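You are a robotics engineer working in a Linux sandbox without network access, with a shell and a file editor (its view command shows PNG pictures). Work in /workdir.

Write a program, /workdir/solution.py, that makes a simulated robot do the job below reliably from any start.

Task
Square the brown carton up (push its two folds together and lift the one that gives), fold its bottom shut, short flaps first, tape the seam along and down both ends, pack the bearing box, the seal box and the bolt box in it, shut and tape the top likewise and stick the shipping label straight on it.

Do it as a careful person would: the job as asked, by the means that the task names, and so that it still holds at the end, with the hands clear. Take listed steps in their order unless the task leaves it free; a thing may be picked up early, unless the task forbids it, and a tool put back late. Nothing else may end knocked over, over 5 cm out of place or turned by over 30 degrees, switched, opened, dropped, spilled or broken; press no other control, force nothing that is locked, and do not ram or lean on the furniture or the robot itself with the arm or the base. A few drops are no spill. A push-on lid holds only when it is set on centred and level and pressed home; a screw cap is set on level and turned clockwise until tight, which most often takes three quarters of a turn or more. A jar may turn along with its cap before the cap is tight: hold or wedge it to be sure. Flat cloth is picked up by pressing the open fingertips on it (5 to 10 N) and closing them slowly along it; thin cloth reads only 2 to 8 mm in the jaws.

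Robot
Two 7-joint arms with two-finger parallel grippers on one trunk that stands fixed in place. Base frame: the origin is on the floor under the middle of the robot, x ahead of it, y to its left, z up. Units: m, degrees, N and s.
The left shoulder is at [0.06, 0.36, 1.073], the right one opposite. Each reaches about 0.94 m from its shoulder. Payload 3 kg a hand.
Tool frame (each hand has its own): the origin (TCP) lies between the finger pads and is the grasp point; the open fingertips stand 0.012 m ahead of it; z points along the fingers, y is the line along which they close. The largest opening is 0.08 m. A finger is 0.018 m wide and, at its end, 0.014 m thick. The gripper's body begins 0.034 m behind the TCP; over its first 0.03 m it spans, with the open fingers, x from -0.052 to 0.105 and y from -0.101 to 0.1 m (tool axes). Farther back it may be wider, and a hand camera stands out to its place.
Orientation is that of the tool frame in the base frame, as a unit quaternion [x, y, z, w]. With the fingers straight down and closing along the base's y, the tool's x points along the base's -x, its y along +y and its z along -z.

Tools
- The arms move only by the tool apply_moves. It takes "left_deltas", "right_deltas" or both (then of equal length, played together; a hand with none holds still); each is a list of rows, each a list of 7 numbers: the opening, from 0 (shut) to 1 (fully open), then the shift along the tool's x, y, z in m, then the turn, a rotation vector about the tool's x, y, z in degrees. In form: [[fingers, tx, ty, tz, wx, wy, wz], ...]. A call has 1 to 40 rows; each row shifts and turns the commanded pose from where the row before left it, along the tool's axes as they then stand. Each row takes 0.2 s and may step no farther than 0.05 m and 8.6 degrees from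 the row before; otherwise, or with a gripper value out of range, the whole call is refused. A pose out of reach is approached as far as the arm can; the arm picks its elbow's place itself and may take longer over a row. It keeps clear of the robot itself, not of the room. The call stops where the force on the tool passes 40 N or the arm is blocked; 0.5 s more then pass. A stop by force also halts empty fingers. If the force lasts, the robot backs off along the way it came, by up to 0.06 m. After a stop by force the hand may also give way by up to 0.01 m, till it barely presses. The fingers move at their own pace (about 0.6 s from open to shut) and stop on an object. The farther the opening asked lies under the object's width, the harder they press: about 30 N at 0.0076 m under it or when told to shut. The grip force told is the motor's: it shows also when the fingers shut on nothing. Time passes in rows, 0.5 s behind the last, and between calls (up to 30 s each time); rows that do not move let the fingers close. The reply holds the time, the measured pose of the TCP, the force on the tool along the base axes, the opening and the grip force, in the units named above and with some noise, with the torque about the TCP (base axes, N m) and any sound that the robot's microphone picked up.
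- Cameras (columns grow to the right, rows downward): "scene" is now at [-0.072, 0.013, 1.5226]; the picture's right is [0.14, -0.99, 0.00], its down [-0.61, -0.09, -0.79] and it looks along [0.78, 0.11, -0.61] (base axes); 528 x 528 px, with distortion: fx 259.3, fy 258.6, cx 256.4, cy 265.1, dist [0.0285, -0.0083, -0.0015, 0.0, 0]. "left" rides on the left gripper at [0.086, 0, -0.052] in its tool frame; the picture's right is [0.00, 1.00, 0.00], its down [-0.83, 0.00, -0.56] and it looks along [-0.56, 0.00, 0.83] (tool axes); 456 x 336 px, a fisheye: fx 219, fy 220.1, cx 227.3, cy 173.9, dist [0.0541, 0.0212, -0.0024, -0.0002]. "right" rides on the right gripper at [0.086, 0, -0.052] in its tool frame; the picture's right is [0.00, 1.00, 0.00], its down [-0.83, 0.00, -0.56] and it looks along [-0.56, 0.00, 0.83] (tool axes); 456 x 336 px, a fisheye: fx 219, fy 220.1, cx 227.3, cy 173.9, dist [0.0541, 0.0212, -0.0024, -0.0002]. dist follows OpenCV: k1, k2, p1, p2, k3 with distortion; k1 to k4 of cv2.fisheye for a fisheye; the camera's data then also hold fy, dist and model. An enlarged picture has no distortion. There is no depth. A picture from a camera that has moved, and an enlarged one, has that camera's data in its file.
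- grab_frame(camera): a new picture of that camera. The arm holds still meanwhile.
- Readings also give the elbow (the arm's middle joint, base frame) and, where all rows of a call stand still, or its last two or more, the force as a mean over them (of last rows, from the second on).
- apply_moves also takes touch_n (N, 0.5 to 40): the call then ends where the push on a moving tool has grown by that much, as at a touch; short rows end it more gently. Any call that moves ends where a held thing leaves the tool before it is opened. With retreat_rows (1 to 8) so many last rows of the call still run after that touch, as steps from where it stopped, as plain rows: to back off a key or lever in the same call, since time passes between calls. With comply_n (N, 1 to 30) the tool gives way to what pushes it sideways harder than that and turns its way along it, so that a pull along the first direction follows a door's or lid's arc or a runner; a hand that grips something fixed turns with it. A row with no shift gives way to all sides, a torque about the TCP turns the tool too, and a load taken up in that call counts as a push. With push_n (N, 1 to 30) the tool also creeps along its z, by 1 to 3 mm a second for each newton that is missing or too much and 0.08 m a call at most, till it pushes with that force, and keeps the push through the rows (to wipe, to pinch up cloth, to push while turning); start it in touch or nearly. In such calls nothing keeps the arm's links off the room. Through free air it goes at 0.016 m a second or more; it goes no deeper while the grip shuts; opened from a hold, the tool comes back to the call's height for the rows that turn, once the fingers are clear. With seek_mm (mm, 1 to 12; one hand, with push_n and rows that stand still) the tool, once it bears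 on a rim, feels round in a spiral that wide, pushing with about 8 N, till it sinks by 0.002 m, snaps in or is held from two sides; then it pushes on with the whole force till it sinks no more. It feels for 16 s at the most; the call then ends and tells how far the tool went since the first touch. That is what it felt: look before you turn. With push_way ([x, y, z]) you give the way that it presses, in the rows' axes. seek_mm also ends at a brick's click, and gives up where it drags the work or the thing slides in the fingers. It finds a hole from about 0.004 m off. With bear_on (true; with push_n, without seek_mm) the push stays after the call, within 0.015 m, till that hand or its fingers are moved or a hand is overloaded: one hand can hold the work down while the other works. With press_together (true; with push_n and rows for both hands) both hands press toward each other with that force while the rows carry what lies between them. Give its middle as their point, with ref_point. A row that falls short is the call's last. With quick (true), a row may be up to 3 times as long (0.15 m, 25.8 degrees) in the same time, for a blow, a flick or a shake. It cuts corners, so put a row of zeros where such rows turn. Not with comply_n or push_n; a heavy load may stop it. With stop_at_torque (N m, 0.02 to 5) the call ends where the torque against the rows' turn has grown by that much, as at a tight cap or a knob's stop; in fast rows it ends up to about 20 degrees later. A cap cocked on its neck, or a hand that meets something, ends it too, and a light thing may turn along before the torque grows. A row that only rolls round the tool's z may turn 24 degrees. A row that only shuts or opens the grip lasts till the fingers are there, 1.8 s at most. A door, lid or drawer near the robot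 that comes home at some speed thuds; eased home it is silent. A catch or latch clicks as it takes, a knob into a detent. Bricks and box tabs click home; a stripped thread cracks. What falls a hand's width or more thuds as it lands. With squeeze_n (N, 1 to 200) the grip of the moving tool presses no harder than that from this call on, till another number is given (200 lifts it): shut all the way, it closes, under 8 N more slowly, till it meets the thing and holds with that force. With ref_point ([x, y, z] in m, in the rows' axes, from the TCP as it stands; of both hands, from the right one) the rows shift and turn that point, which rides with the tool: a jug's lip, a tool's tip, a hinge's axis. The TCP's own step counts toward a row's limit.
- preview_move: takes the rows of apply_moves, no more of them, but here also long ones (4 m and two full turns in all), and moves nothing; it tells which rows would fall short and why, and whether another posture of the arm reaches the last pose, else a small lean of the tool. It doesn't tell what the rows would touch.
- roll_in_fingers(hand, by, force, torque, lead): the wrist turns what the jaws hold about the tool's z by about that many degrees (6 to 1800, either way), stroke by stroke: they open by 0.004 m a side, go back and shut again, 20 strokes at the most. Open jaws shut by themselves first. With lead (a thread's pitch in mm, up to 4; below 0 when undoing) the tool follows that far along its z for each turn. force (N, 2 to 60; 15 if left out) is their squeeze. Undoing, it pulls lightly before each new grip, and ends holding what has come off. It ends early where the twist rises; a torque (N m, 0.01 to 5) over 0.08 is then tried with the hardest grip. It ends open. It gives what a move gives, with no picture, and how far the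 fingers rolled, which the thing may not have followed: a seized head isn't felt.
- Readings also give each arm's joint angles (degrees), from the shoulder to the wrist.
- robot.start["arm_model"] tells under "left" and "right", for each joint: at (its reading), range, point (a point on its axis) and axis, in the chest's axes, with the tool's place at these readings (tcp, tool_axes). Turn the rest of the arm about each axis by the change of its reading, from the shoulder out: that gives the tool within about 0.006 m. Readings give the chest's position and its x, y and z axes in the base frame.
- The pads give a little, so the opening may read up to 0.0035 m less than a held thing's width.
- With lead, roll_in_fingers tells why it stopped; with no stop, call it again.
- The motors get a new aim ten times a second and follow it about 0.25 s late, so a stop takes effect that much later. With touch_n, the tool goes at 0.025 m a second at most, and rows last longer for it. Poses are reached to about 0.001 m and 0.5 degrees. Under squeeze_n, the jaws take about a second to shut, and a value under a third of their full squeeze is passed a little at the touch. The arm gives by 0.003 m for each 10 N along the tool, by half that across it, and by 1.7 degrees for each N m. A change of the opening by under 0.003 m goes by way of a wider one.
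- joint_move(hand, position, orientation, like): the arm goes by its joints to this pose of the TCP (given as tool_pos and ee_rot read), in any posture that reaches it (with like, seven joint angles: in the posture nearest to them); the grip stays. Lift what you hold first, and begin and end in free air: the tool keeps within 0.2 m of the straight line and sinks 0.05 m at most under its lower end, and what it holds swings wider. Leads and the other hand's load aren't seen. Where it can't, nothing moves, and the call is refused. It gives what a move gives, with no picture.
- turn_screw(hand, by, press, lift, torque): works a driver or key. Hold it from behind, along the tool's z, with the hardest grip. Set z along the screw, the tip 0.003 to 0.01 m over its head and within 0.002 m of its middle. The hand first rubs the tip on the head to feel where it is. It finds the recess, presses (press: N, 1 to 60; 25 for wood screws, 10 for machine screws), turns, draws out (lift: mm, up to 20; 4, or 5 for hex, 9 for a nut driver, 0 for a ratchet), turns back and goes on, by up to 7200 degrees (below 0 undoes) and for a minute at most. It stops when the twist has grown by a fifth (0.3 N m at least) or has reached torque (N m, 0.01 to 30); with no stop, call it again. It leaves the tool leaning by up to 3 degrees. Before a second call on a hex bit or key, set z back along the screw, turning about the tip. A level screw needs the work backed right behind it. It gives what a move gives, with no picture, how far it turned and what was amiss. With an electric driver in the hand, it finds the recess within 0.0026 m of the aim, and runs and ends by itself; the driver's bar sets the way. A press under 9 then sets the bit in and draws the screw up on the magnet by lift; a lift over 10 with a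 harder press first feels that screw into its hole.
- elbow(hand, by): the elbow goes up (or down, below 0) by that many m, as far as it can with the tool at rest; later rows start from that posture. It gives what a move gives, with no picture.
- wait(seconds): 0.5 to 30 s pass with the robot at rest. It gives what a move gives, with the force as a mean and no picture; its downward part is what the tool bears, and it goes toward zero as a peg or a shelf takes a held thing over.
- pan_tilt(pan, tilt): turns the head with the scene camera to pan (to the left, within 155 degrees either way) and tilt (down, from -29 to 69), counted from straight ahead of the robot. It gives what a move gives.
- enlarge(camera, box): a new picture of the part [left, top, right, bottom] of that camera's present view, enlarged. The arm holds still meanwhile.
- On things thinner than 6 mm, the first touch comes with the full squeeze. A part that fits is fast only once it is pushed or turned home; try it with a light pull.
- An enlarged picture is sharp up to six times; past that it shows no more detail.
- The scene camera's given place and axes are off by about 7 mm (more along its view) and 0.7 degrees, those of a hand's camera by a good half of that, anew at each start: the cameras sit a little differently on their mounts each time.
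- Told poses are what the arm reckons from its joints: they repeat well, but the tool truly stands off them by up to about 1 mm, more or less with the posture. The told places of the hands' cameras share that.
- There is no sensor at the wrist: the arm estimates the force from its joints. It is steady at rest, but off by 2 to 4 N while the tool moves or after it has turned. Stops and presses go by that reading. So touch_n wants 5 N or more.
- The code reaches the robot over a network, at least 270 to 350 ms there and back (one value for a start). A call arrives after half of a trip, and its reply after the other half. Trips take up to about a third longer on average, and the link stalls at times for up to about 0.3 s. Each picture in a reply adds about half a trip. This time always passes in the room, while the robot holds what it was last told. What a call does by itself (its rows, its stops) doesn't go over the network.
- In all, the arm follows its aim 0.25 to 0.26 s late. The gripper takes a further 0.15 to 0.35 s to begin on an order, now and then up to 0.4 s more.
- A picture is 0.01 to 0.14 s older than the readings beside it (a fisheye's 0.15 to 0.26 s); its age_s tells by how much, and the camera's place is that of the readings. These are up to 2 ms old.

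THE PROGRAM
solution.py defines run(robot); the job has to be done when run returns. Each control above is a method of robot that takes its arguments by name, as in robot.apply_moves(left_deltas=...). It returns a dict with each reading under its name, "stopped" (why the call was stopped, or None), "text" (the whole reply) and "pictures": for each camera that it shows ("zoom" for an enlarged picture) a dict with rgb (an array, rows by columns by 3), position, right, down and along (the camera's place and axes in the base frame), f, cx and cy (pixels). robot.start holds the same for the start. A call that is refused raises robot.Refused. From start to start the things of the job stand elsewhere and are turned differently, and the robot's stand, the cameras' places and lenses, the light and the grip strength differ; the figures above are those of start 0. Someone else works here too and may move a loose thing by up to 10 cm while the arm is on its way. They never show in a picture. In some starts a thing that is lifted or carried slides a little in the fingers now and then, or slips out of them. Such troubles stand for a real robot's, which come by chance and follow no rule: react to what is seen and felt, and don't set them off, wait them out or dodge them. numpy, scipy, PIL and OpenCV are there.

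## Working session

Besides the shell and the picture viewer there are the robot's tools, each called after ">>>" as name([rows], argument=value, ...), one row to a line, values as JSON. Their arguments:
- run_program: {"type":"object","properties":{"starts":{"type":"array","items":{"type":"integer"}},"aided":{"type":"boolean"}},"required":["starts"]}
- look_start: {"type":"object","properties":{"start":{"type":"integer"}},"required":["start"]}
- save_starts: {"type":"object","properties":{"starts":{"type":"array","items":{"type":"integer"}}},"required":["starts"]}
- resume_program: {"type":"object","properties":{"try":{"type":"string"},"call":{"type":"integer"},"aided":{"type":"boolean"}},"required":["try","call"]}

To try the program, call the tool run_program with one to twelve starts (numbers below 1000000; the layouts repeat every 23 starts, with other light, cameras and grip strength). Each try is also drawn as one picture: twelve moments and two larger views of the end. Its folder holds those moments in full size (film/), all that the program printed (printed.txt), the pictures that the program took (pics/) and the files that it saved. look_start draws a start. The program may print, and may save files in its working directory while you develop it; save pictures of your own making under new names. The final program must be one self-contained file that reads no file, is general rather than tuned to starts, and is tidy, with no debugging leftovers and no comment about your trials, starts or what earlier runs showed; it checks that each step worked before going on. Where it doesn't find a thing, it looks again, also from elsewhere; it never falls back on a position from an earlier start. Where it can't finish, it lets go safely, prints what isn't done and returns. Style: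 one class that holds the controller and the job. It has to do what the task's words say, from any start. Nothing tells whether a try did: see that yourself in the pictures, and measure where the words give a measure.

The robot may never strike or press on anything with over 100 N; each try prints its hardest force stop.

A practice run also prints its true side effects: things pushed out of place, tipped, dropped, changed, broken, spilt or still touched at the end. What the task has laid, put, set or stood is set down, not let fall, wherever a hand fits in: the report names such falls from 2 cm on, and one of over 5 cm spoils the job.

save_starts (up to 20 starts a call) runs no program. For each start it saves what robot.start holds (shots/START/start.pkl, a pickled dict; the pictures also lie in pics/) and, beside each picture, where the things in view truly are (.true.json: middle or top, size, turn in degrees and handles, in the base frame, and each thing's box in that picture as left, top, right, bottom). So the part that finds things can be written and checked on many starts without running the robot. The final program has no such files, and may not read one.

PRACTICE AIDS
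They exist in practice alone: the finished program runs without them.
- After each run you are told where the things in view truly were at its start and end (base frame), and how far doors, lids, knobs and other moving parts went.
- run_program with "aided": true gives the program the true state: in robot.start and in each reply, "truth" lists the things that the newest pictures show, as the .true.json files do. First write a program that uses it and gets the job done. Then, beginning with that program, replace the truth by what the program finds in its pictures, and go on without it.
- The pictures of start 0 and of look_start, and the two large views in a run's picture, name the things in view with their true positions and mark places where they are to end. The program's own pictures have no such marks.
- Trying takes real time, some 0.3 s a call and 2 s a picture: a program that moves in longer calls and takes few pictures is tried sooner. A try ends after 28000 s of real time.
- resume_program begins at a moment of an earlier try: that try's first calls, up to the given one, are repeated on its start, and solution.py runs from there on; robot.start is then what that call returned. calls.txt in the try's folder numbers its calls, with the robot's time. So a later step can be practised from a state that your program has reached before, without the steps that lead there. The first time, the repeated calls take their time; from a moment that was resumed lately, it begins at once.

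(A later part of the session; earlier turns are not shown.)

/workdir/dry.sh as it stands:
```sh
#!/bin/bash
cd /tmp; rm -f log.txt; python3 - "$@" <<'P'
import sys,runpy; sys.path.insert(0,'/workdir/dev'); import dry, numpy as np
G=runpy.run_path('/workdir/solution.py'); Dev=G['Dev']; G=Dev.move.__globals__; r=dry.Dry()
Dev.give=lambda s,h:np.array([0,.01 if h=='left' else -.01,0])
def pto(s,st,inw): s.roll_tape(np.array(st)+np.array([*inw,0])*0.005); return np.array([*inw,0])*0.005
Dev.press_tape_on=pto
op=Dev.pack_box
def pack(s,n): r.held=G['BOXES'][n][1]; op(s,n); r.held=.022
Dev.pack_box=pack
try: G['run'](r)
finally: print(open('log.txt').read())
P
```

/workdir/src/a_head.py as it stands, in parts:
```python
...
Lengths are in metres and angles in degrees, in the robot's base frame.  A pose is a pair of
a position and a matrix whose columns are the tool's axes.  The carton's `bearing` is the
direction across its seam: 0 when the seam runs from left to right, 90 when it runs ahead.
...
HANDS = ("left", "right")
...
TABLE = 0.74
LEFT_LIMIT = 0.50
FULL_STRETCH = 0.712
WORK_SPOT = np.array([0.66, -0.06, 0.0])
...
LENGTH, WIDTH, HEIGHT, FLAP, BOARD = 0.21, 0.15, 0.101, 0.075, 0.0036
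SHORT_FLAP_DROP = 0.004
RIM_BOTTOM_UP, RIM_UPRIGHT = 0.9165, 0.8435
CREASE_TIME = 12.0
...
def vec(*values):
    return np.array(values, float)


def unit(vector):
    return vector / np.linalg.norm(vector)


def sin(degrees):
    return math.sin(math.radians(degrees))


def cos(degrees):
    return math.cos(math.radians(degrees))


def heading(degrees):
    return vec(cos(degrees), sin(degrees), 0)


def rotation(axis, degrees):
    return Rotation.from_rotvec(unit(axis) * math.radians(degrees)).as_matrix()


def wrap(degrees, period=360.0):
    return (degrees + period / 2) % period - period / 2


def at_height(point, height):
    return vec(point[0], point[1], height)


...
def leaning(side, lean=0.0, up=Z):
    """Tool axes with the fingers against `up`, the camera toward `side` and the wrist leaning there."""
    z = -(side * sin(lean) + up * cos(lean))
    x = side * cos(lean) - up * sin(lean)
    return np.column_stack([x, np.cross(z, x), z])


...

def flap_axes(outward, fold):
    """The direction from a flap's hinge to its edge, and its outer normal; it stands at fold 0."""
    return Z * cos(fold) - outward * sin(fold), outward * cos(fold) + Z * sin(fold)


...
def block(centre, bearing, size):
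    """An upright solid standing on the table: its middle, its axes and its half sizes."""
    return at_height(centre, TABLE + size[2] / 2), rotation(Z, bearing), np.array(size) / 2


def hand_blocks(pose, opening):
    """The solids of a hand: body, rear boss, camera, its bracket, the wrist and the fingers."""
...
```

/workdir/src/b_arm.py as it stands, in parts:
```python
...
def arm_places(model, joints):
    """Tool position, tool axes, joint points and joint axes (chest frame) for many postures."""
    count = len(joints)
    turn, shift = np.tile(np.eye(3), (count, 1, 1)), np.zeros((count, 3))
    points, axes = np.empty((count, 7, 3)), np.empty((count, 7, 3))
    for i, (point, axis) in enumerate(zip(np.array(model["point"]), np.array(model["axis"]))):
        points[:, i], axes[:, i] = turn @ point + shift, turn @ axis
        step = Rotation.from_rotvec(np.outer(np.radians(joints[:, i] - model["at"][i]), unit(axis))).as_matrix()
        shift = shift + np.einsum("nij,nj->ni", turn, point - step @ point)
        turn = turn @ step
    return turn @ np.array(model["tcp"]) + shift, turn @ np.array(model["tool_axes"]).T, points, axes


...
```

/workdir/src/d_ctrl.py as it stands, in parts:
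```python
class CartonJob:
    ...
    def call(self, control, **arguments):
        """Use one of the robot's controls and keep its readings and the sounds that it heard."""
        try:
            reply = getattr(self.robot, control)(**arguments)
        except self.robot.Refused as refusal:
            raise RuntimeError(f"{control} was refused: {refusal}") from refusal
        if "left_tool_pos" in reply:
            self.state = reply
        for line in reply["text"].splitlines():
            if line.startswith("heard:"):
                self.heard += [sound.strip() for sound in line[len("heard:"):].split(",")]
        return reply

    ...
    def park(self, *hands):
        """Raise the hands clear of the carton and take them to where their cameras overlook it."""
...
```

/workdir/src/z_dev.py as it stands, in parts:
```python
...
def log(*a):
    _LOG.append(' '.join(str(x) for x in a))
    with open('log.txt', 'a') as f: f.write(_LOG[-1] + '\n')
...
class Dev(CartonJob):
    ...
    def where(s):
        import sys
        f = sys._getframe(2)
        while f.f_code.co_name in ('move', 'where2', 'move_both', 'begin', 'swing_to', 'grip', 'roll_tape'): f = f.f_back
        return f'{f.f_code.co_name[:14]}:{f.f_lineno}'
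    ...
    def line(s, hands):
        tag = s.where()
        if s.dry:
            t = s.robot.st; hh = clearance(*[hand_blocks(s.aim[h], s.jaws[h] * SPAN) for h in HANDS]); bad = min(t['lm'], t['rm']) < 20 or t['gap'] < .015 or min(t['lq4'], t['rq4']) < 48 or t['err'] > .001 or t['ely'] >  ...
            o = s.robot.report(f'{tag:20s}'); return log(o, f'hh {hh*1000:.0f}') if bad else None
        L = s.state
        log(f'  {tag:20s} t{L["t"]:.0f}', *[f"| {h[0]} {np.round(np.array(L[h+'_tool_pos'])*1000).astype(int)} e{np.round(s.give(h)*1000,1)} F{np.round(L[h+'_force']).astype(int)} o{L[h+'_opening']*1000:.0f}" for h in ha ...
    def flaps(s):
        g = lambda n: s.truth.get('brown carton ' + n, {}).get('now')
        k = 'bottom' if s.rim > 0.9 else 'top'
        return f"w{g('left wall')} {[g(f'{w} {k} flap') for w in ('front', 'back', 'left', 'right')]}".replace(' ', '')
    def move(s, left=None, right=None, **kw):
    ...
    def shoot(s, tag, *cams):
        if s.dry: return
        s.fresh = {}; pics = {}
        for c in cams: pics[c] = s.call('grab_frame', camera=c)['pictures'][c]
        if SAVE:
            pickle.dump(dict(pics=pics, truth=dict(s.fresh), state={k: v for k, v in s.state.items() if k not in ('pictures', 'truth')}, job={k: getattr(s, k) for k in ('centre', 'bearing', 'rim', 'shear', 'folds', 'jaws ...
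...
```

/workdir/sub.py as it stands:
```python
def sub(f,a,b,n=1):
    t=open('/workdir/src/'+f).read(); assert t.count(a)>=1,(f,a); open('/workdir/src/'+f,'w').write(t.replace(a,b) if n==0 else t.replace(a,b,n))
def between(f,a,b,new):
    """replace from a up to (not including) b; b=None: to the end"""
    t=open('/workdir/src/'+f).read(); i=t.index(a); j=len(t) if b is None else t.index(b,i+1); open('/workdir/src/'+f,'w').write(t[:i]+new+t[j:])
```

View /tmp/m.png

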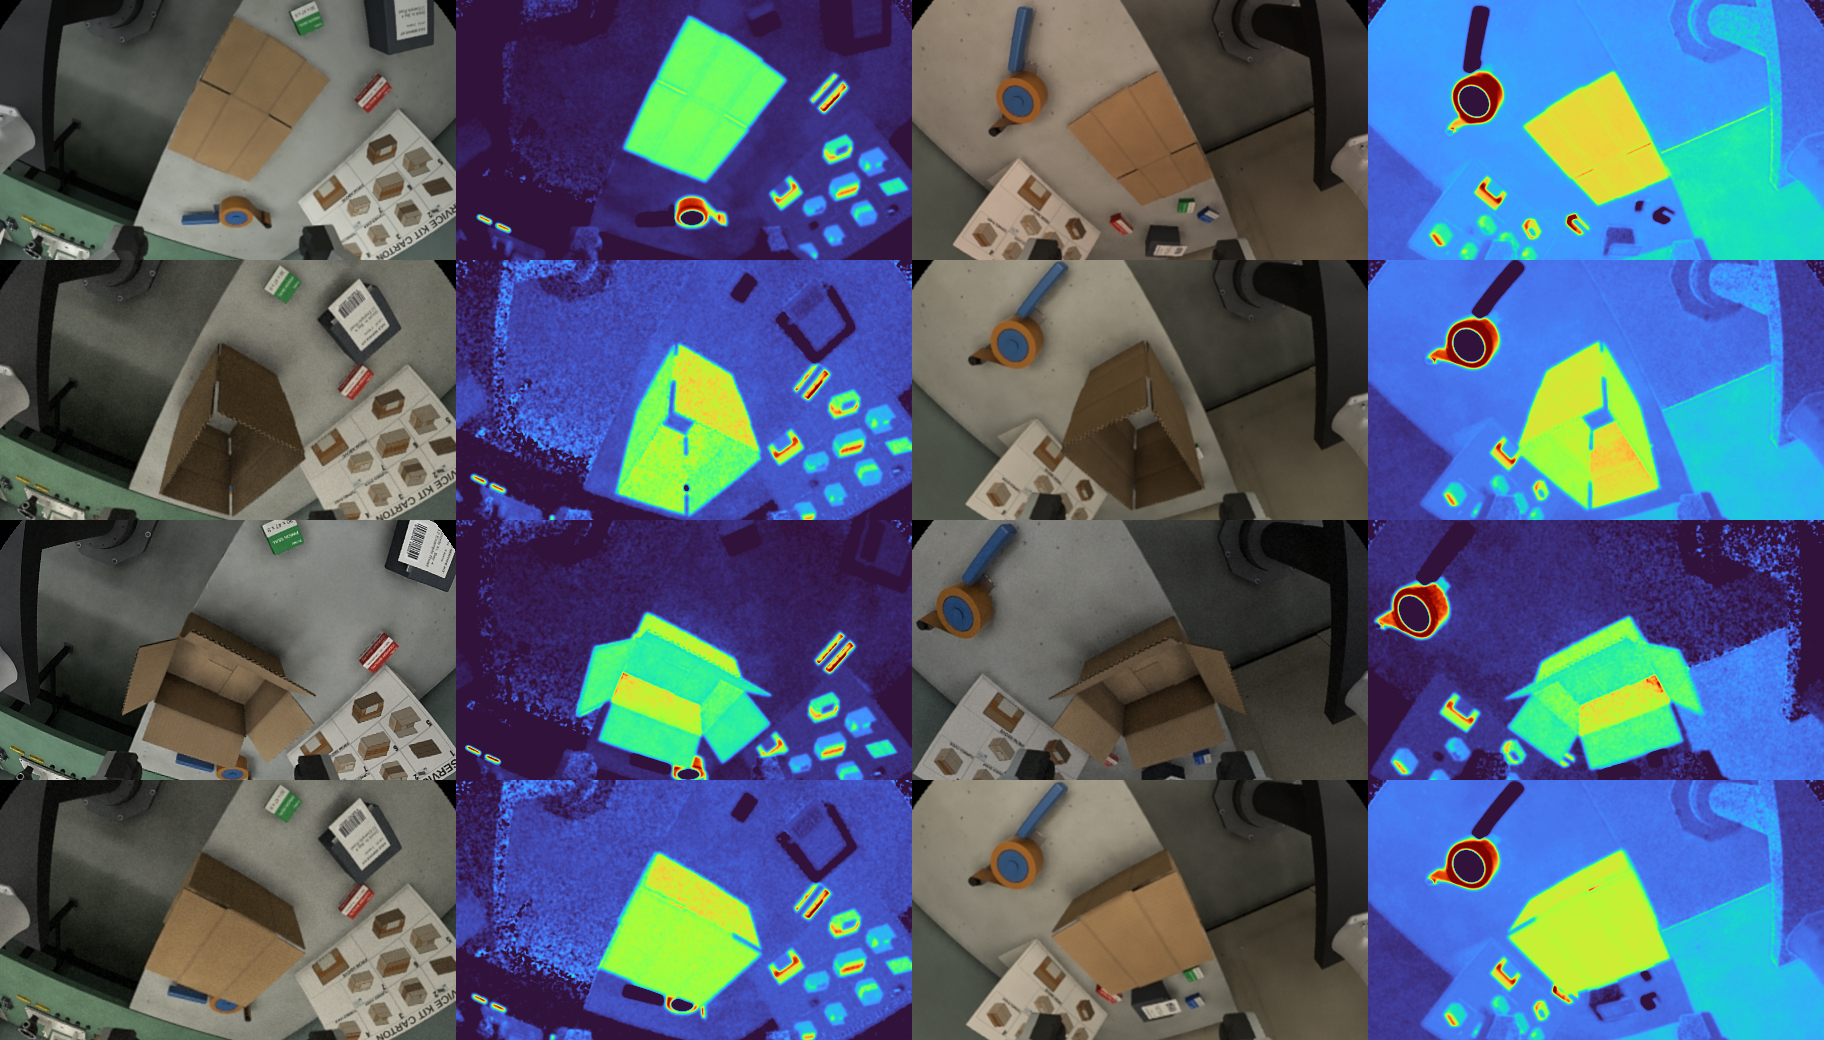

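```bash
cd /workdir && cat > src/c_vision.py <<'E'


# ---------------------------------------------------------------------------- shapes of the things

def carton_boards(corners, axis, upper, lower):
    """The walls and flaps round four corners (at half height), long walls first; `lower` may be empty."""
    boards = []
    for index, (first, second) in enumerate(((0, 1), (2, 3), (3, 0), (1, 2))):
        middle, span = (corners[first] + corners[second]) / 2, corners[second] - corners[first]
        length, side = np.linalg.norm(span), unit(span)
        outward = np.cross(side, axis)
        half = HEIGHT / 2 - SHORT_FLAP_DROP * (index > 1)
        boards.append((middle, np.column_stack([axis, outward, side]), vec(half, BOARD / 2, (length + BOARD) / 2)))
        for up, folds in ((axis, upper), (-axis, lower)):
            for fold in folds[index:index + 1]:
                edge, normal = up * cos(fold) - outward * sin(fold), outward * cos(fold) + up * sin(fold)
                boards.append((middle + up * half + edge * FLAP / 2, np.column_stack([edge, normal, side]),
                               vec(FLAP / 2, BOARD / 2, length / 2 - SLOT)))
    return boards


def lying_shape(x, y, bearing, shear):
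    """The carton on one long wall, whose middle is at (x, y)."""
    side = heading(bearing + 90)
    left, right = (vec(x, y, TABLE + BOARD / 2) + side * sign * LENGTH / 2 for sign in (1, -1))
    rise = (Z * sin(shear) - side * cos(shear)) * WIDTH + Z * BOARD * cos(shear)
    return carton_boards([left, right, right + rise, left + rise], -heading(bearing), [0] * 4, [0] * 4)


def standing_shape(rim, x, y, bearing, shear, *folds):
    """The carton with its upper flaps at their folds; bottom up, it stands on its other flaps."""
    middle, along, across = vec(x, y, rim - HEIGHT / 2), heading(bearing + 90), heading(bearing + 90 - shear)
    corners = [middle + along * a * LENGTH / 2 + across * b * WIDTH / 2 for a, b in ((1, -1), (-1, -1), (-1, 1), (1, 1))]
    return carton_boards(corners, Z, folds, [0] * 4 if rim == RIM_BOTTOM_UP else [])


def disc(middle, axes, radius, half):
    return [(middle, axes @ rotation(Z, angle), vec(radius * 0.994, radius * 0.198, half))
            for angle in np.arange(0, 180, 22.5)]


# ---------------------------------------------------------------------------- pictures

def ramp(values, low, high):
    return np.clip((values - low) / (high - low), 0, 1)


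def remounted(view, mount):
    """A view with its camera shifted (m), turned (rad) and its focal length scaled by the mount's errors."""
    return dict(view, position=view["position"] + view["axes"] @ mount[:3], focal=view["focal"] * (1 + mount[6]),
                axes=view["axes"] @ Rotation.from_rotvec(mount[3:6]).as_matrix())


def project(view, points):
    """Where points fall in a hand camera's fisheye picture."""
    local = (points - view["position"]) @ view["axes"]
    radius = np.hypot(local[..., 0], local[..., 1]) + 1e-9
    angle = np.arctan2(radius, local[..., 2])
    bent = angle * np.polyval([*view["dist"][::-1], 1], np.minimum(angle, 1.6) ** 2)
    return local[..., :2] * (bent / radius)[..., None] * view["focal"] + view["centre"]


def sample(image, pixels, outside=0.0):
    """An image's values at an array (rows, columns, 2) of places between its pixels."""
    return cv2.remap(image, pixels.astype(np.float32), None, cv2.INTER_LINEAR, borderValue=outside)


def first_hit(origin, points, solids):
    """Where the sight line to each point first meets a solid, as a share of the way to the point."""
    nearest = np.full(len(points), np.inf)
    for middle, axes, half in solids:
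        start, way = (origin - middle) @ axes, (points - origin) @ axes + 1e-12
        near, far = np.sort([(-half - start) / way, (half - start) / way], axis=0)
        enter, leave = near.max(axis=1), far.min(axis=1)
        nearest = np.where((enter < leave) & (enter > 0), np.minimum(nearest, enter), nearest)
    return nearest


def in_sight(view, points):
    return ((sample(view["field"], project(view, points)[None])[0] > 0.99)
            & (first_hit(view["position"], points, view["screens"]) > 1))


def edge_marks(solids, spacing):
    """Marks along the edges of solids: the solid, the place in its half sizes, and the edge's axis."""
    marks = []
    for index, (_, _, half) in enumerate(solids):
        for axis in range(3):
            count = int(2 * half[axis] / spacing)
            marks += [(index, np.insert(corner, axis, (2 * k + 1) / count - 1), axis)
                      for corner in ((1.0, 1.0), (1.0, -1.0), (-1.0, 1.0), (-1.0, -1.0)) for k in range(count)]
    return [np.array(column) for column in zip(*marks)]


def marked_points(solids, owners, places):
    middles, axes, halves = (np.array(column)[owners] for column in zip(*solids))
    return middles + np.einsum("nij,nj->ni", axes, places * halves)


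def outline(view, solids, marks):
    """The marks that lie on the solids' outline in a view, with their pixels and outward normals there."""
    owners, places, directions = marks
    points = marked_points(solids, owners, places)
    along = np.array([axes for _, axes, _ in solids])[owners, :, directions]
    aside = np.cross(along, points - view["position"]) * 0.001
    left, right = (np.isfinite(first_hit(view["position"], points + aside * sign, solids)) for sign in (1, -1))
    chosen = np.flatnonzero((left != right) & in_sight(view, points))
    pixels = project(view, points[chosen])
    tangents = project(view, points[chosen] + along[chosen] * 0.001) - pixels
    normals = tangents[:, ::-1] * (1, -1) / (np.linalg.norm(tangents, axis=1, keepdims=True) + 1e-9)
    outward = (project(view, points[chosen] + aside[chosen]) - pixels) * np.where(left[chosen], -1, 1)[:, None]
    return chosen, pixels, normals * np.sign((normals * outward).sum(axis=1))[:, None]


def find_edges(view, colour, pixels, normals, reach):
    """How far out along each normal a colour ends, in pixels, and whether it ends there at all."""
    offsets = np.arange(-reach - 3, reach + 3.1, 0.5)
    lines = [pixels[:, None] + normals[:, None] * offsets[:, None] + normals[:, None, ::-1] * (slide, -slide)
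             for slide in (-1.5, 0, 1.5)]
    share, rgb = (np.mean([sample(view[layer], line) for line in lines], axis=0) for layer in (colour, "rgb"))
    drop, contrast = share[:, :-8] - share[:, 8:], np.linalg.norm(rgb[:, 3:-5] - rgb[:, 5:-3], axis=2)
    offsets = offsets[4:-4]
    best = np.argmax(drop * np.exp(-0.5 * (offsets / reach) ** 2), axis=1)
    contrast *= np.abs(offsets - offsets[best][:, None]) <= 2
    weights = np.maximum(contrast - 0.6 * contrast.max(axis=1, keepdims=True), 0) + 1e-9
    return weights @ offsets / weights.sum(axis=1), drop[np.arange(len(best)), best] > 0.35


def fit_outline(scene, colour, guess, spread, reaches=(12, 8, 5, 3, 2, 2), spacing=0.008):
    """Lay a shape's outline on the edges of a colour; scene(values) gives the views and the shape.

    `spread` is how far each value may be off its guess.  Gives the values, and the share of the
    outline that then lies on an edge.
    """
    guess, spread = np.array(guess, float), np.array(spread, float)
    marks, change, agreement = edge_marks(scene(guess)[1], spacing), np.zeros(len(guess)), 0.0
    for reach in reaches:
        views, solids = scene(guess + change * spread)
        nudged = [scene(guess + (change + nudge) * spread) for nudge in np.eye(len(guess)) * 0.01]
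        slopes, misses, total = [], [], 0
        for index, view in enumerate(views):
            chosen, pixels, normals = outline(view, solids, marks)
            if len(chosen):
                offsets, found = find_edges(view, colour, pixels, normals, reach)
                moved = [project(others[index], marked_points(shape, marks[0][chosen], marks[1][chosen])) - pixels
                         for others, shape in nudged]
                slopes += list(np.einsum("knj,nj->nk", moved, normals)[found] * 100)
                misses += list(offsets[found])
                total += len(chosen)
        if len(misses) < 12:
            return guess, 0.0
        slopes, misses, step = np.array(slopes), np.array(misses), np.zeros(len(guess))
        for scale in np.geomspace(reach, max(reach / 5, 0.6), 8):
            weighted = slopes.T / (1 + ((misses - slopes @ step) / scale) ** 2) / scale ** 2
            step = np.linalg.solve(weighted @ slopes + np.eye(len(guess)), weighted @ misses - change)
        change += step
        agreement = np.sum(np.abs(misses - slopes @ step) < 1.5) / total
    return guess + change * spread, agreement


def search(views, colour, solids, heights, bearings):
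    """Where on the bench, and at which bearing, a footprint is best filled by a colour at all `heights`."""
    grid = np.stack(np.meshgrid(*(np.arange(low, high, CELL) for low, high in BENCH), 0.0, indexing="ij"), -1)[:, :, 0]
    layers = []
    for view, height in itertools.product(views, heights):
        pixels = project(view, grid + Z * height)
        layers.append(np.where(sample(view["free"], pixels) > 0.99, sample(view[colour], pixels), np.nan))
    plan = np.nan_to_num(np.fmin.reduce(layers), nan=0.25).astype(np.float32)
    corners = np.array([[middle + axes @ (half * (a, b, 0)) for a, b in ((1, 1), (1, -1), (-1, -1), (-1, 1))]
                        for middle, axes, half in solids])
    size, best = int(np.linalg.norm(corners[..., :2], axis=2).max() / CELL) + 5, (-math.inf,)
    plan = np.pad(plan, size)
    for bearing in bearings:
        inside = np.zeros((2 * size + 1, 2 * size + 1), np.float32)
        for polygon in corners @ rotation(Z, bearing).T:
            cv2.fillConvexPoly(inside, np.round(polygon[:, 1::-1] / CELL + size).astype(np.int32), 1)
        around = cv2.dilate(inside, np.ones((9, 9))) - inside
        scores = cv2.matchTemplate(plan, inside / inside.sum() - around / around.sum() * 0.7, cv2.TM_CCORR)
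        cell = np.unravel_index(scores.argmax(), scores.shape)
        best = max(best, (scores[cell], *grid[cell][:2], bearing))
    return best[1:]
E
python3 - <<'E'
from sub import *
sub('a_head.py','SHORT_FLAP_DROP = 0.004\n','SHORT_FLAP_DROP, SLOT = 0.004, 0.002\n')
sub('a_head.py','LEFT_LIMIT = 0.50\n','BENCH, CELL = ((0.48, 1.08), (-0.6, 0.6)), 0.003\nLEFT_LIMIT = 0.50\n')
E
cat > dev/vis.py <<'E'
"""vision test bench on saved see_*.pkl"""
import glob,pickle,time,sys
exec(''.join(open(f).read() for f in sorted(glob.glob('/workdir/src/[a-c]_*.py'))))
np.set_printoptions(precision=4,suppress=True,linewidth=170)
def load(d,tag=''): return [dict(pickle.load(open(f,'rb')),file=f.split('/')[-1][4:-4]) for f in sorted(glob.glob(f'/workdir/runs/{d}/see_*{tag}*.pkl'))]
def pose(D,h): return np.array(D['state'][h+'_tool_pos']),Rotation.from_quat(D['state'][h+'_ee_rot']).as_matrix()
def draw(view,solids,colour=None,k=2,reach=3,spacing=0.008):
    im=cv2.resize(np.clip(view['rgb']*1.3,0,255).astype(np.uint8),None,fx=k,fy=k,interpolation=cv2.INTER_CUBIC)
    ch,px,n=outline(view,solids,edge_marks(solids,spacing))
    off,ok=find_edges(view,colour,px,n,reach) if colour and len(px) else (np.zeros(len(px)),np.ones(len(px),bool))
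    for p,q,o,g in zip(px,n,off,ok):
        a=((p+.5)*k-.5); cv2.circle(im,tuple((a*16).astype(int)),16,(0,255,0) if g and abs(o)<1.5 else (255,255,0) if g else (255,0,0),-1,cv2.LINE_AA,4)
    return im
def show(ims,cols,f='/tmp/m.png'):
    ims=ims+[ims[0]*0]*(-len(ims)%cols); cv2.imwrite(f,np.vstack([np.hstack(ims[i:i+cols]) for i in range(0,len(ims),cols)])[...,::-1])
E
python3 - <<'E'
exec(open('/workdir/dev/vis.py').read())
D=load('058_start1','000')[0]
for k,t in D['truth'].items():
    if 'carton' in k: print({a:b for a,b in t.items() if a in('name','centre','size','pivot','axis','now','yaw')})
D=load('058_start1','004')[0]; print()
for k,t in D['truth'].items():
    if 'carton' in k: print({a:b for a,b in t.items() if a in('name','centre','size','pivot','axis','now','yaw')})
print(load('058_start1','008')[0]['truth']['blue tape gun'])
E
```

```text
{'name': 'brown carton inside', 'size': [0.198, 0.138], 'yaw': -89.0}
{'name': 'brown carton left bottom flap', 'centre': [0.582, 0.105, 0.748], 'axis': [0.02, -1.0, 0.03], 'pivot': [0.62, 0.106, 0.748], 'now': 0.0}
{'name': 'brown carton front bottom flap', 'centre': [0.578, 0.075, 0.742], 'axis': [-0.02, 1.0, 0.0], 'pivot': [0.616, 0.075, 0.742], 'now': 0.0}
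{'name': 'brown carton left wall', 'centre': [0.667, 0.106, 0.748], 'axis': [-1.0, -0.02, 0.0], 'pivot': [0.668, 0.031, 0.749], 'now': 2.0}
{'name': 'brown carton back bottom flap', 'centre': [0.581, -0.075, 0.751], 'axis': [0.02, -1.0, 0.0], 'pivot': [0.619, -0.074, 0.751], 'now': 0.0}

{'name': 'brown carton', 'centre': [0.584, -0.059, 0.866], 'size': [0.21, 0.101, 0.004], 'yaw': -90.0}
{'name': 'brown carton inside', 'size': [0.198, 0.138], 'yaw': -90.0}
{'name': 'brown carton left bottom flap', 'centre': [0.661, 0.047, 0.951], 'axis': [1.0, 0.0, 0.0], 'pivot': [0.661, 0.047, 0.913], 'now': 0.0}
{'name': 'brown carton right bottom flap', 'centre': [0.66, -0.166, 0.951], 'axis': [-1.0, 0.0, 0.0], 'pivot': [0.66, -0.166, 0.913], 'now': 0.0}
{'name': 'brown carton front bottom flap', 'centre': [0.584, -0.059, 0.955], 'axis': [0.0, 1.0, 0.0], 'pivot': [0.584, -0.059, 0.917], 'now': 0.1}
{'name': 'brown carton back bottom flap', 'centre': [0.737, -0.06, 0.955], 'axis': [0.0, -1.0, 0.0], 'pivot': [0.737, -0.06, 0.917], 'now': 0.0}
{'name': 'brown carton left wall', 'centre': [0.661, 0.047, 0.866], 'axis': [0.0, 0.0, 1.0], 'pivot': [0.736, 0.045, 0.866], 'now': 90.0}
{'name': 'brown carton right wall', 'centre': [0.66, -0.166, 0.866], 'axis': [0.0, 0.0, 1.0], 'pivot': [0.585, -0.164, 0.866], 'now': 90.0}
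{'name': 'brown carton back wall', 'centre': [0.737, -0.06, 0.866], 'axis': [0.0, 0.0, 1.0], 'pivot': [0.735, -0.165, 0.866], 'now': 90.0}
{'name': 'brown carton left top flap', 'centre': [0.661, 0.047, 0.782], 'axis': [-1.0, 0.0, 0.0], 'pivot': [0.661, 0.047, 0.82], 'now': 0.0}
{'name': 'brown carton right top flap', 'centre': [0.66, -0.166, 0.782], 'axis': [1.0, 0.0, 0.0], 'pivot': [0.66, -0.166, 0.82], 'now': 0.0}
{'name': 'brown carton front top flap', 'centre': [0.584, -0.059, 0.778], 'axis': [0.0, -1.0, 0.0], 'pivot': [0.584, -0.059, 0.816], 'now': 0.1}Traceback (most recent call last):
  File "<stdin>", line 8, in <module>
KeyError: 'blue tape gun'
```

```bash
cd /workdir && python3 - <<'E'
from sub import *
between('c_vision.py','def carton_boards','def standing_shape','''def carton_boards(corners, axis, upper, lower):
    """The walls and flaps round four inner corners at half height, long walls first."""
    boards = []
    for index, (first, second) in enumerate(((0, 1), (2, 3), (1, 2), (3, 0))):
        span = corners[second] - corners[first]
        length, side = np.linalg.norm(span), unit(span)
        outward = np.cross(side, axis)
        middle, half = corners[first] + span / 2 + outward * BOARD / 2, HEIGHT / 2 - SHORT_FLAP_DROP * (index > 1)
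        boards.append((middle, np.column_stack([axis, outward, side]), vec(half, BOARD / 2, length / 2)))
        for up, folds in ((axis, upper), (-axis, lower)):
            for fold in folds[index:index + 1]:
                edge, normal = flap_axes(outward, fold, up)
                boards.append((middle + up * half + edge * FLAP / 2, np.column_stack([edge, normal, side]),
                               vec(FLAP / 2, BOARD / 2, length / 2 - SLOT)))
    return boards


def lying_shape(x, y, bearing, shear):
    """The carton on one long wall, whose middle is at (x, y)."""
    side = heading(bearing + 90)
    left, right = (vec(x, y, TABLE + BOARD) + side * sign * LENGTH / 2 for sign in (1, -1))
    rise = (Z * sin(shear) - side * cos(shear)) * WIDTH
    return carton_boards([left, right, right + rise, left + rise], -heading(bearing), [0] * 4, [0] * 4)


''')
sub('a_head.py','def flap_axes(outward, fold):','def flap_axes(outward, fold, up=Z):')
sub('a_head.py','return Z * cos(fold) - outward * sin(fold), outward * cos(fold) + Z * sin(fold)','return up * cos(fold) - outward * sin(fold), outward * cos(fold) + up * sin(fold)')
E
cat >> dev/vis.py <<'E'
def mkview(D,h,pal=None,mount=np.zeros(7)):
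    P=D['pics'][h]; v=dict(position=P['position'],axes=np.column_stack([P['right'],P['down'],P['along']]),focal=vec(P['f'],P['fy']),centre=vec(P['cx'],P['cy']),dist=P['dist'],rgb=P['rgb'].astype(np.float32))
    v=remounted(v,mount); rows,cols=np.indices(P['rgb'].shape[:2])
    v['field']=((np.hypot(cols-P['cx'],rows-P['cy'])<245)&(rows<295)).astype(np.float32); v['free']=v['field']*(rows<222)
    v['screens']=[(m,a,hf+0.003) for k in HANDS for m,a,hf in hand_blocks(pose(D,k),D['state'][k+'_opening'])[(5 if k==h else 0):]]
    v['log']=np.log(cv2.GaussianBlur(v['rgb'],(0,0),0.7)+4)
    if pal is not None:
        t=v['log']-pal[0]; w=(t[...,0]-t[...,2])/pal[1]; v['card']=ramp(w,.45,.8); v['t']=t/pal[1]
    return v
def palette(v):
    g=np.stack(np.meshgrid(np.arange(.58,.92,.01),np.arange(-.45,.45,.01),TABLE,indexing='ij'),-1).reshape(-1,3); px=project(v,g)[None]
    L=sample(v['log'],px)[0][sample(v['free'],px)[0]>.99]; w=L[:,0]-L[:,2]
    lo,hi=np.percentile(w,[12,88]); return np.median(L[np.abs(w-lo)<.08],0),np.median(w[w>(lo+hi)/2])-np.median(w[np.abs(w-lo)<.08])
def true_lying(T):
    H=[(w,e,vec(*t['pivot']),vec(*t['axis'])) for w in('front','back') for e in('top','bottom') for t in [T.get(f'brown carton {w} {e} flap')] if t]
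    sh=T['brown carton left wall']['now'] if 'brown carton left wall' in T else 180-T['brown carton back wall']['now']
    b=float(np.mean([wrap(math.degrees(math.atan2(a[1],a[0]))-90,180) for *_,a in H]))
    c=np.mean([p+heading(b)*(.0505 if e=='bottom' else -.0505)+(heading(b+90)*WIDTH*cos(sh) if w=='back' else 0) for w,e,p,a in H],0); return vec(c[0],c[1],b,sh)
def true_stand(D):
    T=D['truth']; G=lambda ws:[(w,vec(*t['pivot']),vec(*t['axis'])) for w in ws for e in('top','bottom') for t in [T.get(f'brown carton {w} {e} flap')] if t]
    H=G(('front','back'))
    if not H: return None
    b=float(np.mean([wrap(math.degrees(math.atan2(a[1],a[0]))-135,180)+45 for *_,a in H])); d=heading(b)*(WIDTH+BOARD)/2; out=[]
    for w,p,a in H: g=np.sign(d@(D['job']['centre']-p)); out.append(p+d*g); flip=(g>0)!=(w=='front')
    c=np.mean(out,0); k='bottom' if D['job']['rim']>.9 else 'top'; f=[T.get(f'brown carton {w} {k} flap',{}).get('now',np.nan) for w in('front','back','left','right')]
    if flip: f[:2]=f[1],f[0]
    return vec(c[0],c[1],b,90,*f)
E
cat > /tmp/v1.py <<'E'
exec(open('/workdir/dev/vis.py').read())
ims=[]
for d in ('058_start0','058_start1','058_start2','058_start3','056_start9'):
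    R=load(d); F=R[1]; pal={h:palette(mkview(F,h)) for h in HANDS}; print(d,{h:(np.exp(p[0]).round(),round(p[1],2)) for h,p in pal.items()})
    for D in R[:4]:
        V=[mkview(D,h,pal[h]) for h in HANDS]; T=true_lying(D['truth']); t=time.time()
        flat='flat' in D['file']
        if flat:
            x,y,b=search(V,'card',[block(vec(0,-.075,0),0,(.251,.36,.01))],[TABLE+.008],range(-45,46,3)); g=(x,y,b,2)
        else:
            x,y,b=search(V,'card',[block(vec(0,0,0),0,(.251,.21,.01))],[TABLE+.005,TABLE+.08,TABLE+.14],range(-45,46,3)); g=(x,y,b,85)
        t1=time.time(); p,a=fit_outline(lambda v:(V,lying_shape(*v)),'card',g,(.02,.02,5,.01 if flat else 10))
        print('  ',D['file'],'coarse',((g-T)*(1000,1000,1,1)).round(1),'fit',((p-T)*(1000,1000,1,1)).round(1),'agree %.2f'%a,'%.2f %.2f'%(t1-t,time.time()-t1))
        if d=='058_start3' and D['file'][:3] in('001','002'): ims+=[draw(v,lying_shape(*p),'card')[:560] for v in V]
show(ims,2)
E
python3 /tmp/v1.py
```

```text
058_start0 {'left': (array([155., 148., 130.], dtype=float32), np.float32(0.5)), 'right': (array([150., 158., 148.], dtype=float32), np.float32(0.49))}
   000_flat coarse [ 3.5 -2.9 -1.1  0. ] fit [ 2.4  0.1 -0.5  0. ] agree 0.97 0.12 0.26
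   001_flat coarse [ 3. -4.  0.  0.] fit [ 2.4 -0.4 -0.5  0. ] agree 0.98 0.19 0.26
   002_lying coarse [  5.5 -11.2   0.    4.3] fit [ 1.4 -1.1 -0.4 -0.6] agree 0.79 0.16 0.30
   003_lying coarse [ 8.   0.8  0.  -5.7] fit [ 1.  -1.1 -0.5  0.6] agree 0.79 0.18 0.31
058_start1 {'left': (array([136., 138., 131.], dtype=float32), np.float32(0.49)), 'right': (array([141., 126., 110.], dtype=float32), np.float32(0.49))}
   000_flat coarse [-3.5 -1.4  1.9  0. ] fit [-1.   1.2 -0.7 -0. ] agree 0.81 0.19 0.29
   001_flat coarse [-1.2  2.6  0.6  0. ] fit [ 1.   2.6  0.2 -0. ] agree 0.86 0.17 0.27
   002_lying coarse [5.5 1.8 0.  1.6] fit [-0.4  2.3 -0.5  0. ] agree 0.87 0.15 0.27
   003_lying coarse [ 6.   2.3  0.  -5.1] fit [-0.3  2.1 -1.   1.2] agree 0.85 0.15 0.27
058_start2 {'left': (array([148., 150., 144.], dtype=float32), np.float32(0.49)), 'right': (array([103., 103.,  99.], dtype=float32), np.float32(0.5))}Traceback (most recent call last):
  File "/tmp/v1.py", line 6, in <module>
    V=[mkview(D,h,pal[h]) for h in HANDS]; T=true_lying(D['truth']); t=time.time()
                                             ~~~~~~~~~~^^^^^^^^^^^^
  File "<string>", line 31, in true_lying
KeyError: 'brown carton back wall'
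```

```bash
cd /workdir && python3 - <<'E'
t=open('dev/vis.py').read()
t=t.replace("else 180-T['brown carton back wall']['now']","else 180-T.get('brown carton back wall',{'now':178})['now']")
open('dev/vis.py','w').write(t)
E
python3 /tmp/v1.py | tail -15
```

```text
058_start2 {'left': (array([148., 150., 144.], dtype=float32), np.float32(0.49)), 'right': (array([103., 103.,  99.], dtype=float32), np.float32(0.5))}
   000_flat coarse [-1.  -8.3 -0.5  0. ] fit [-2.9 -4.2 -0.4  0. ] agree 0.99 0.13 0.26
   001_flat coarse [-4.7 -6.4  0.6  0. ] fit [-2.6 -4.  -0.5 -0. ] agree 0.96 0.19 0.30
   002_lying coarse [ 2.3 -9.3  0.6  2.2] fit [-3.2 -4.5 -0.9 -0.5] agree 0.88 0.18 0.28
   003_lying coarse [ 2.  -6.  -2.4 -5.2] fit [-3.8 -4.3 -0.9  0.5] agree 0.88 0.21 0.30
058_start3 {'left': (array([141., 139., 127.], dtype=float32), np.float32(0.5)), 'right': (array([143., 136., 120.], dtype=float32), np.float32(0.49))}
   000_flat coarse [ 2.7 -6.7 -1.5  0. ] fit [-1.  -1.2 -0.2  0. ] agree 0.80 0.17 0.27
   001_flat coarse [-4.2 -6.4  0.6  0. ] fit [-1.  -2.8 -0.4  0. ] agree 0.83 0.17 0.29
   002_lying coarse [ 5.2 -3.5  1.1 -0.2] fit [-2.7 -2.5  0.  -0.7] agree 0.77 0.15 0.27
   003_lying coarse [ 5.5 -3.7 -1.9 -5.5] fit [-2.8 -2.5  0.3 -1. ] agree 0.74 0.17 0.27
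056_start9 {'left': (array([139., 136., 132.], dtype=float32), np.float32(0.49)), 'right': (array([137., 136., 132.], dtype=float32), np.float32(0.48))}
   000_flat coarse [5.5 3.  0.  0. ] fit [ 3.3  4.2 -0.1 -0. ] agree 0.87 0.19 0.27
   001_flat coarse [4.5 2.  0.  0. ] fit [ 5.2  4.2 -0.7 -0. ] agree 0.87 0.17 0.28
   002_lying coarse [10.3  0.8  0.6  1.6] fit [ 2.7  2.6 -0.8  0.6] agree 0.84 0.15 0.26
   003_lying coarse [10.5  3.9  0.6 -5.9] fit [ 2.3  2.9 -0.4  0.7] agree 0.79 0.13 0.26
```

View /tmp/m.png

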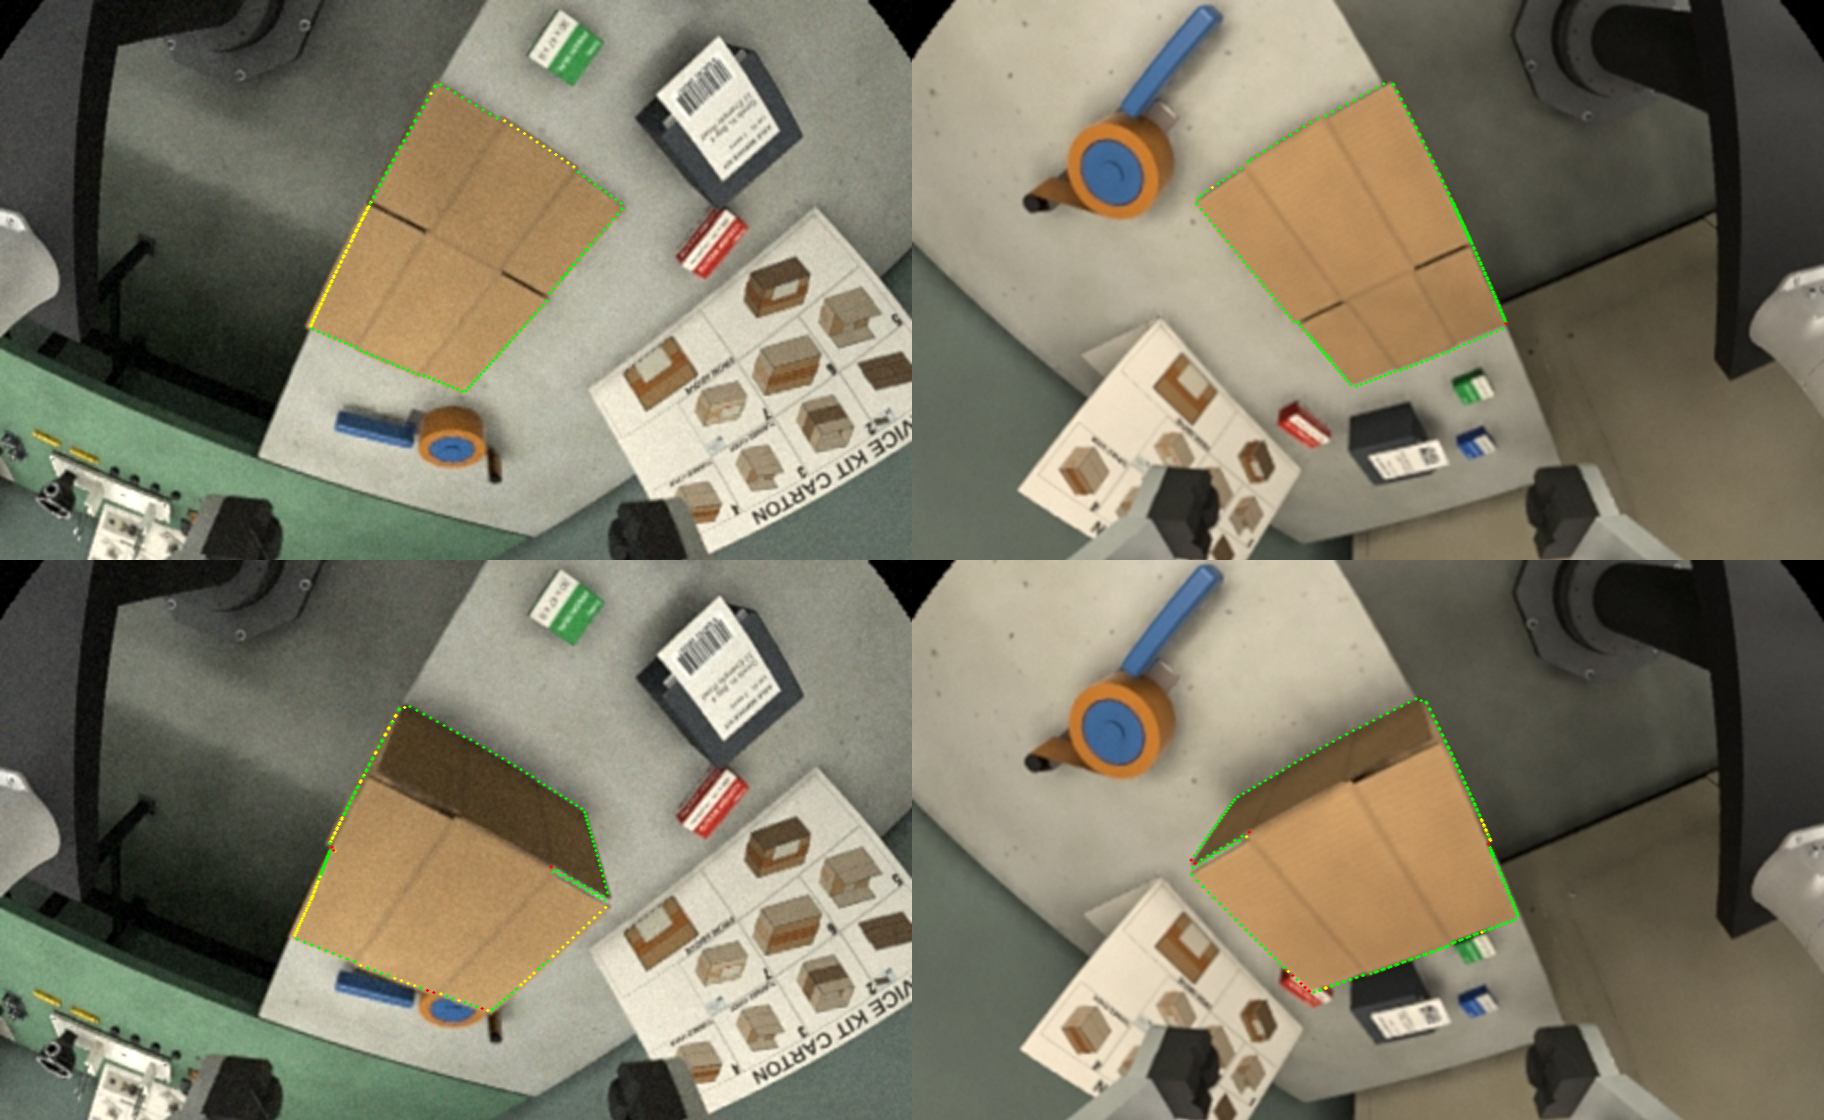

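```bash
cd /workdir && cat > exp/x7.py <<'E'
def cal(j):
    j.park(); j.shoot('cal',*HANDS)
    for al,ar,z,out,lean in ((60,-170,0.97,0.11,0),(115,-115,0.93,0.13,10),(170,-60,1.05,0.13,0),(90,-90,1.1,0.13,-15)):
        j.move(*[(at_height(WORK_SPOT+vec(.02,.03,0)+heading(a)*out,z),leaning(heading(a),lean)) for a in (al,ar)]); j.shoot('cal',*HANDS)
EXPERIMENT={0:cal}
E
./build.py --to 0 --exp exp/x7.py; sed -i 's/if bad else None/if bad or os.environ.get("ALL") else None/' src/z_dev.py; ./build.py --to 0 --exp exp/x7.py; ALL=1 ./dry.sh | cut -c1-180
cat > /tmp/v2.py <<'E'
exec(open('/workdir/dev/vis.py').read())
for d in ('058_start1','058_start2','058_start3','057_start9'):
    R=load(d); F=load(d if d[2]=='8' else '056_start9','001')[0]; pal={h:palette(mkview(F,h)) for h in HANDS}
    D=[r for r in R if 'boxes' in r['file']][0]; v=mkview(D,'left',pal['left']); t=v['log']-pal['left'][0]; o=d[4:]
    for n in ('bearing box','seal box','bolt box','shipping label'):
        T=D['truth'][n]; g=np.stack(np.meshgrid(np.linspace(-.4,.4,12)*T['size'][0],np.linspace(-.4,.4,12)*T['size'][1],0),-1).reshape(-1,3)@rotation(Z,T['yaw']).T+at_height(T['centre'],T['foot_top_z'][1])
        s=sample(t,project(v,g)[None])[0]; k=np.argsort(np.ptp(s,axis=1)); w=s[k[:45]]
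        o+=f" | {n[:4]} col {np.median(s[k[-45:]],0).round(2)} wh {np.percentile(w[:,1],70):.2f}" if 'box' in n else f" | label {np.percentile(s[:,1],70):.2f}"
    g=np.stack(np.meshgrid(np.arange(.58,.95,.01),np.arange(.1,.55,.01),TABLE),-1).reshape(-1,3); s=sample(t,project(v,g)[None])[0]; print(o,'table',np.percentile(s[:,1],[25,50,75,90]).round(2))
    D=[r for r in R if 'gun' in r['file']][0]; v=mkview(D,'right',pal['right']); t=(v['log']-pal['right'][0])[40:280,170:300].reshape(-1,3); w=t[:,0]-t[:,2]
    print('    gun blue',np.median(t[w<-.3],0).round(2),'orange',np.median(t[w>.6],0).round(2),end=' ')
    D=[r for r in R if 'stand' in r['file'] and r['job']['folds'][0]==90][0]; v=mkview(D,'right',pal['right']); c=at_height(D['job']['centre'],D['job']['rim'])
    print('tape',np.median(sample(v['log']-pal['right'][0],project(v,c+np.linspace(-.08,.08,9)[:,None]*heading(D['job']['bearing']+90))[None])[0],0).round(2))
E
python3 /tmp/v2.py
```

```text
== 0 bringing the carton to the work spot t=0
park:581             marg L23(j4) R51(j4) q4 147/117 q6 58/54 ely 0.35 gap 224 err 0 | [-4,-32,4,147,2,64,-2] [27,-1,5,117,0,64,32] hh inf
cal:1260             marg L58(j2) R53(j4) q4 75/114 q6 63/51 ely 0.32 gap -1 err 0 | [13,41,14,75,-10,66,-91] [13,16,19,114,-7,51,26] hh 73
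cal:1260             marg L58(j4) R53(j4) q4 82/116 q6 37/36 ely 0.30 gap 12 err 0 | [15,20,11,116,5,37,-44] [-5,19,25,121,-1,36,-46] hh inf
cal:1260             marg L58(j4) R59(j4) q4 106/75 q6 39/41 ely 0.29 gap 29 err 0 | [32,12,6,106,-1,62,28] [-3,36,29,75,-17,74,-94] hh 106
cal:1260             marg L71(j4) R65(j2) q4 77/76 q6 65/74 ely 0.27 gap 0 err 0 | [21,27,8,77,-17,84,-59] [3,23,23,85,-22,82,-60] hh 166
== 1 end t=11.699999999999996

start1 | bear col [-1.23 -0.78 -0.19] wh 0.01 | seal col [-1.04 -0.3  -0.82] wh 0.19 | bolt col [ 0.07 -0.79 -0.85] wh 0.18 | label 0.09 table [-0.39 -0.25 -0.13 -0.02]
    gun blue [-1.02 -0.61 -0.17] orange [-0.11 -0.51 -1.19] tape [-0.05 -0.25 -0.53]
start2 | bear col [-1.28 -0.8  -0.19] wh 0.09 | seal col [-0.96 -0.22 -0.73] wh 0.21 | bolt col [-0.06 -1.08 -1.15] wh 0.13 | label 0.05 table [-0.39 -0.27 -0.13 -0.09]
    gun blue [-1.19 -0.75 -0.29] orange [-0.26 -0.67 -1.39] tape [-0.18 -0.4  -0.66]
start3 | bear col [-1.31 -0.81 -0.19] wh 0.09 | seal col [-0.92 -0.21 -0.72] wh 0.25 | bolt col [ 0.06 -0.7  -0.76] wh 0.23 | label 0.25 table [-0.35 -0.25 -0.15 -0.03]
    gun blue [-0.99 -0.59 -0.14] orange [-0.08 -0.48 -1.17] tape [-0.08 -0.28 -0.55]
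start9 | bear col [-1.2  -0.77 -0.16] wh 0.10 | seal col [-1.01 -0.24 -0.76] wh 0.23 | bolt col [ 0.06 -0.78 -0.84] wh 0.20 | label 0.18 table [-0.41 -0.28 -0.13 -0.03]
    gun blue [-0.99 -0.59 -0.15] orange [-0.07 -0.48 -1.19] tape [-0.12 -0.32 -0.56]
```

```bash
cd /workdir && sed -i 's/((60,-170,0.97,0.11,0),(115,-115,0.93,0.13,10),(170,-60,1.05,0.13,0),(90,-90,1.1,0.13,-15))/((65,-165,1.0,0.15,5),(110,-110,0.93,0.16,10),(165,-65,1.0,0.15,5),(95,-95,1.1,0.17,-15))/' exp/x7.py && ./build.py --to 0 --exp exp/x7.py; ALL=1 ./dry.sh | cut -c1-100
```

```text
== 0 bringing the carton to the work spot t=0
park:581             marg L23(j4) R51(j4) q4 147/117 q6 58/54 ely 0.35 gap 224 err 0 | [-4,-32,4,147
cal:1260             marg L61(j2) R48(j4) q4 75/121 q6 64/45 ely 0.32 gap 83 err 0 | [10,38,13,75,-3
cal:1260             marg L56(j4) R47(j4) q4 83/122 q6 37/36 ely 0.31 gap 93 err 0 | [12,19,10,118,7
cal:1260             marg L53(j4) R57(j4) q4 119/81 q6 37/40 ely 0.30 gap 95 err 0 | [32,10,5,119,-4
cal:1260             marg L58(j4) R66(j2) q4 85/83 q6 51/67 ely 0.29 gap 65 err 0 | [21,21,4,85,-15,
== 1 end t=11.299999999999997
```

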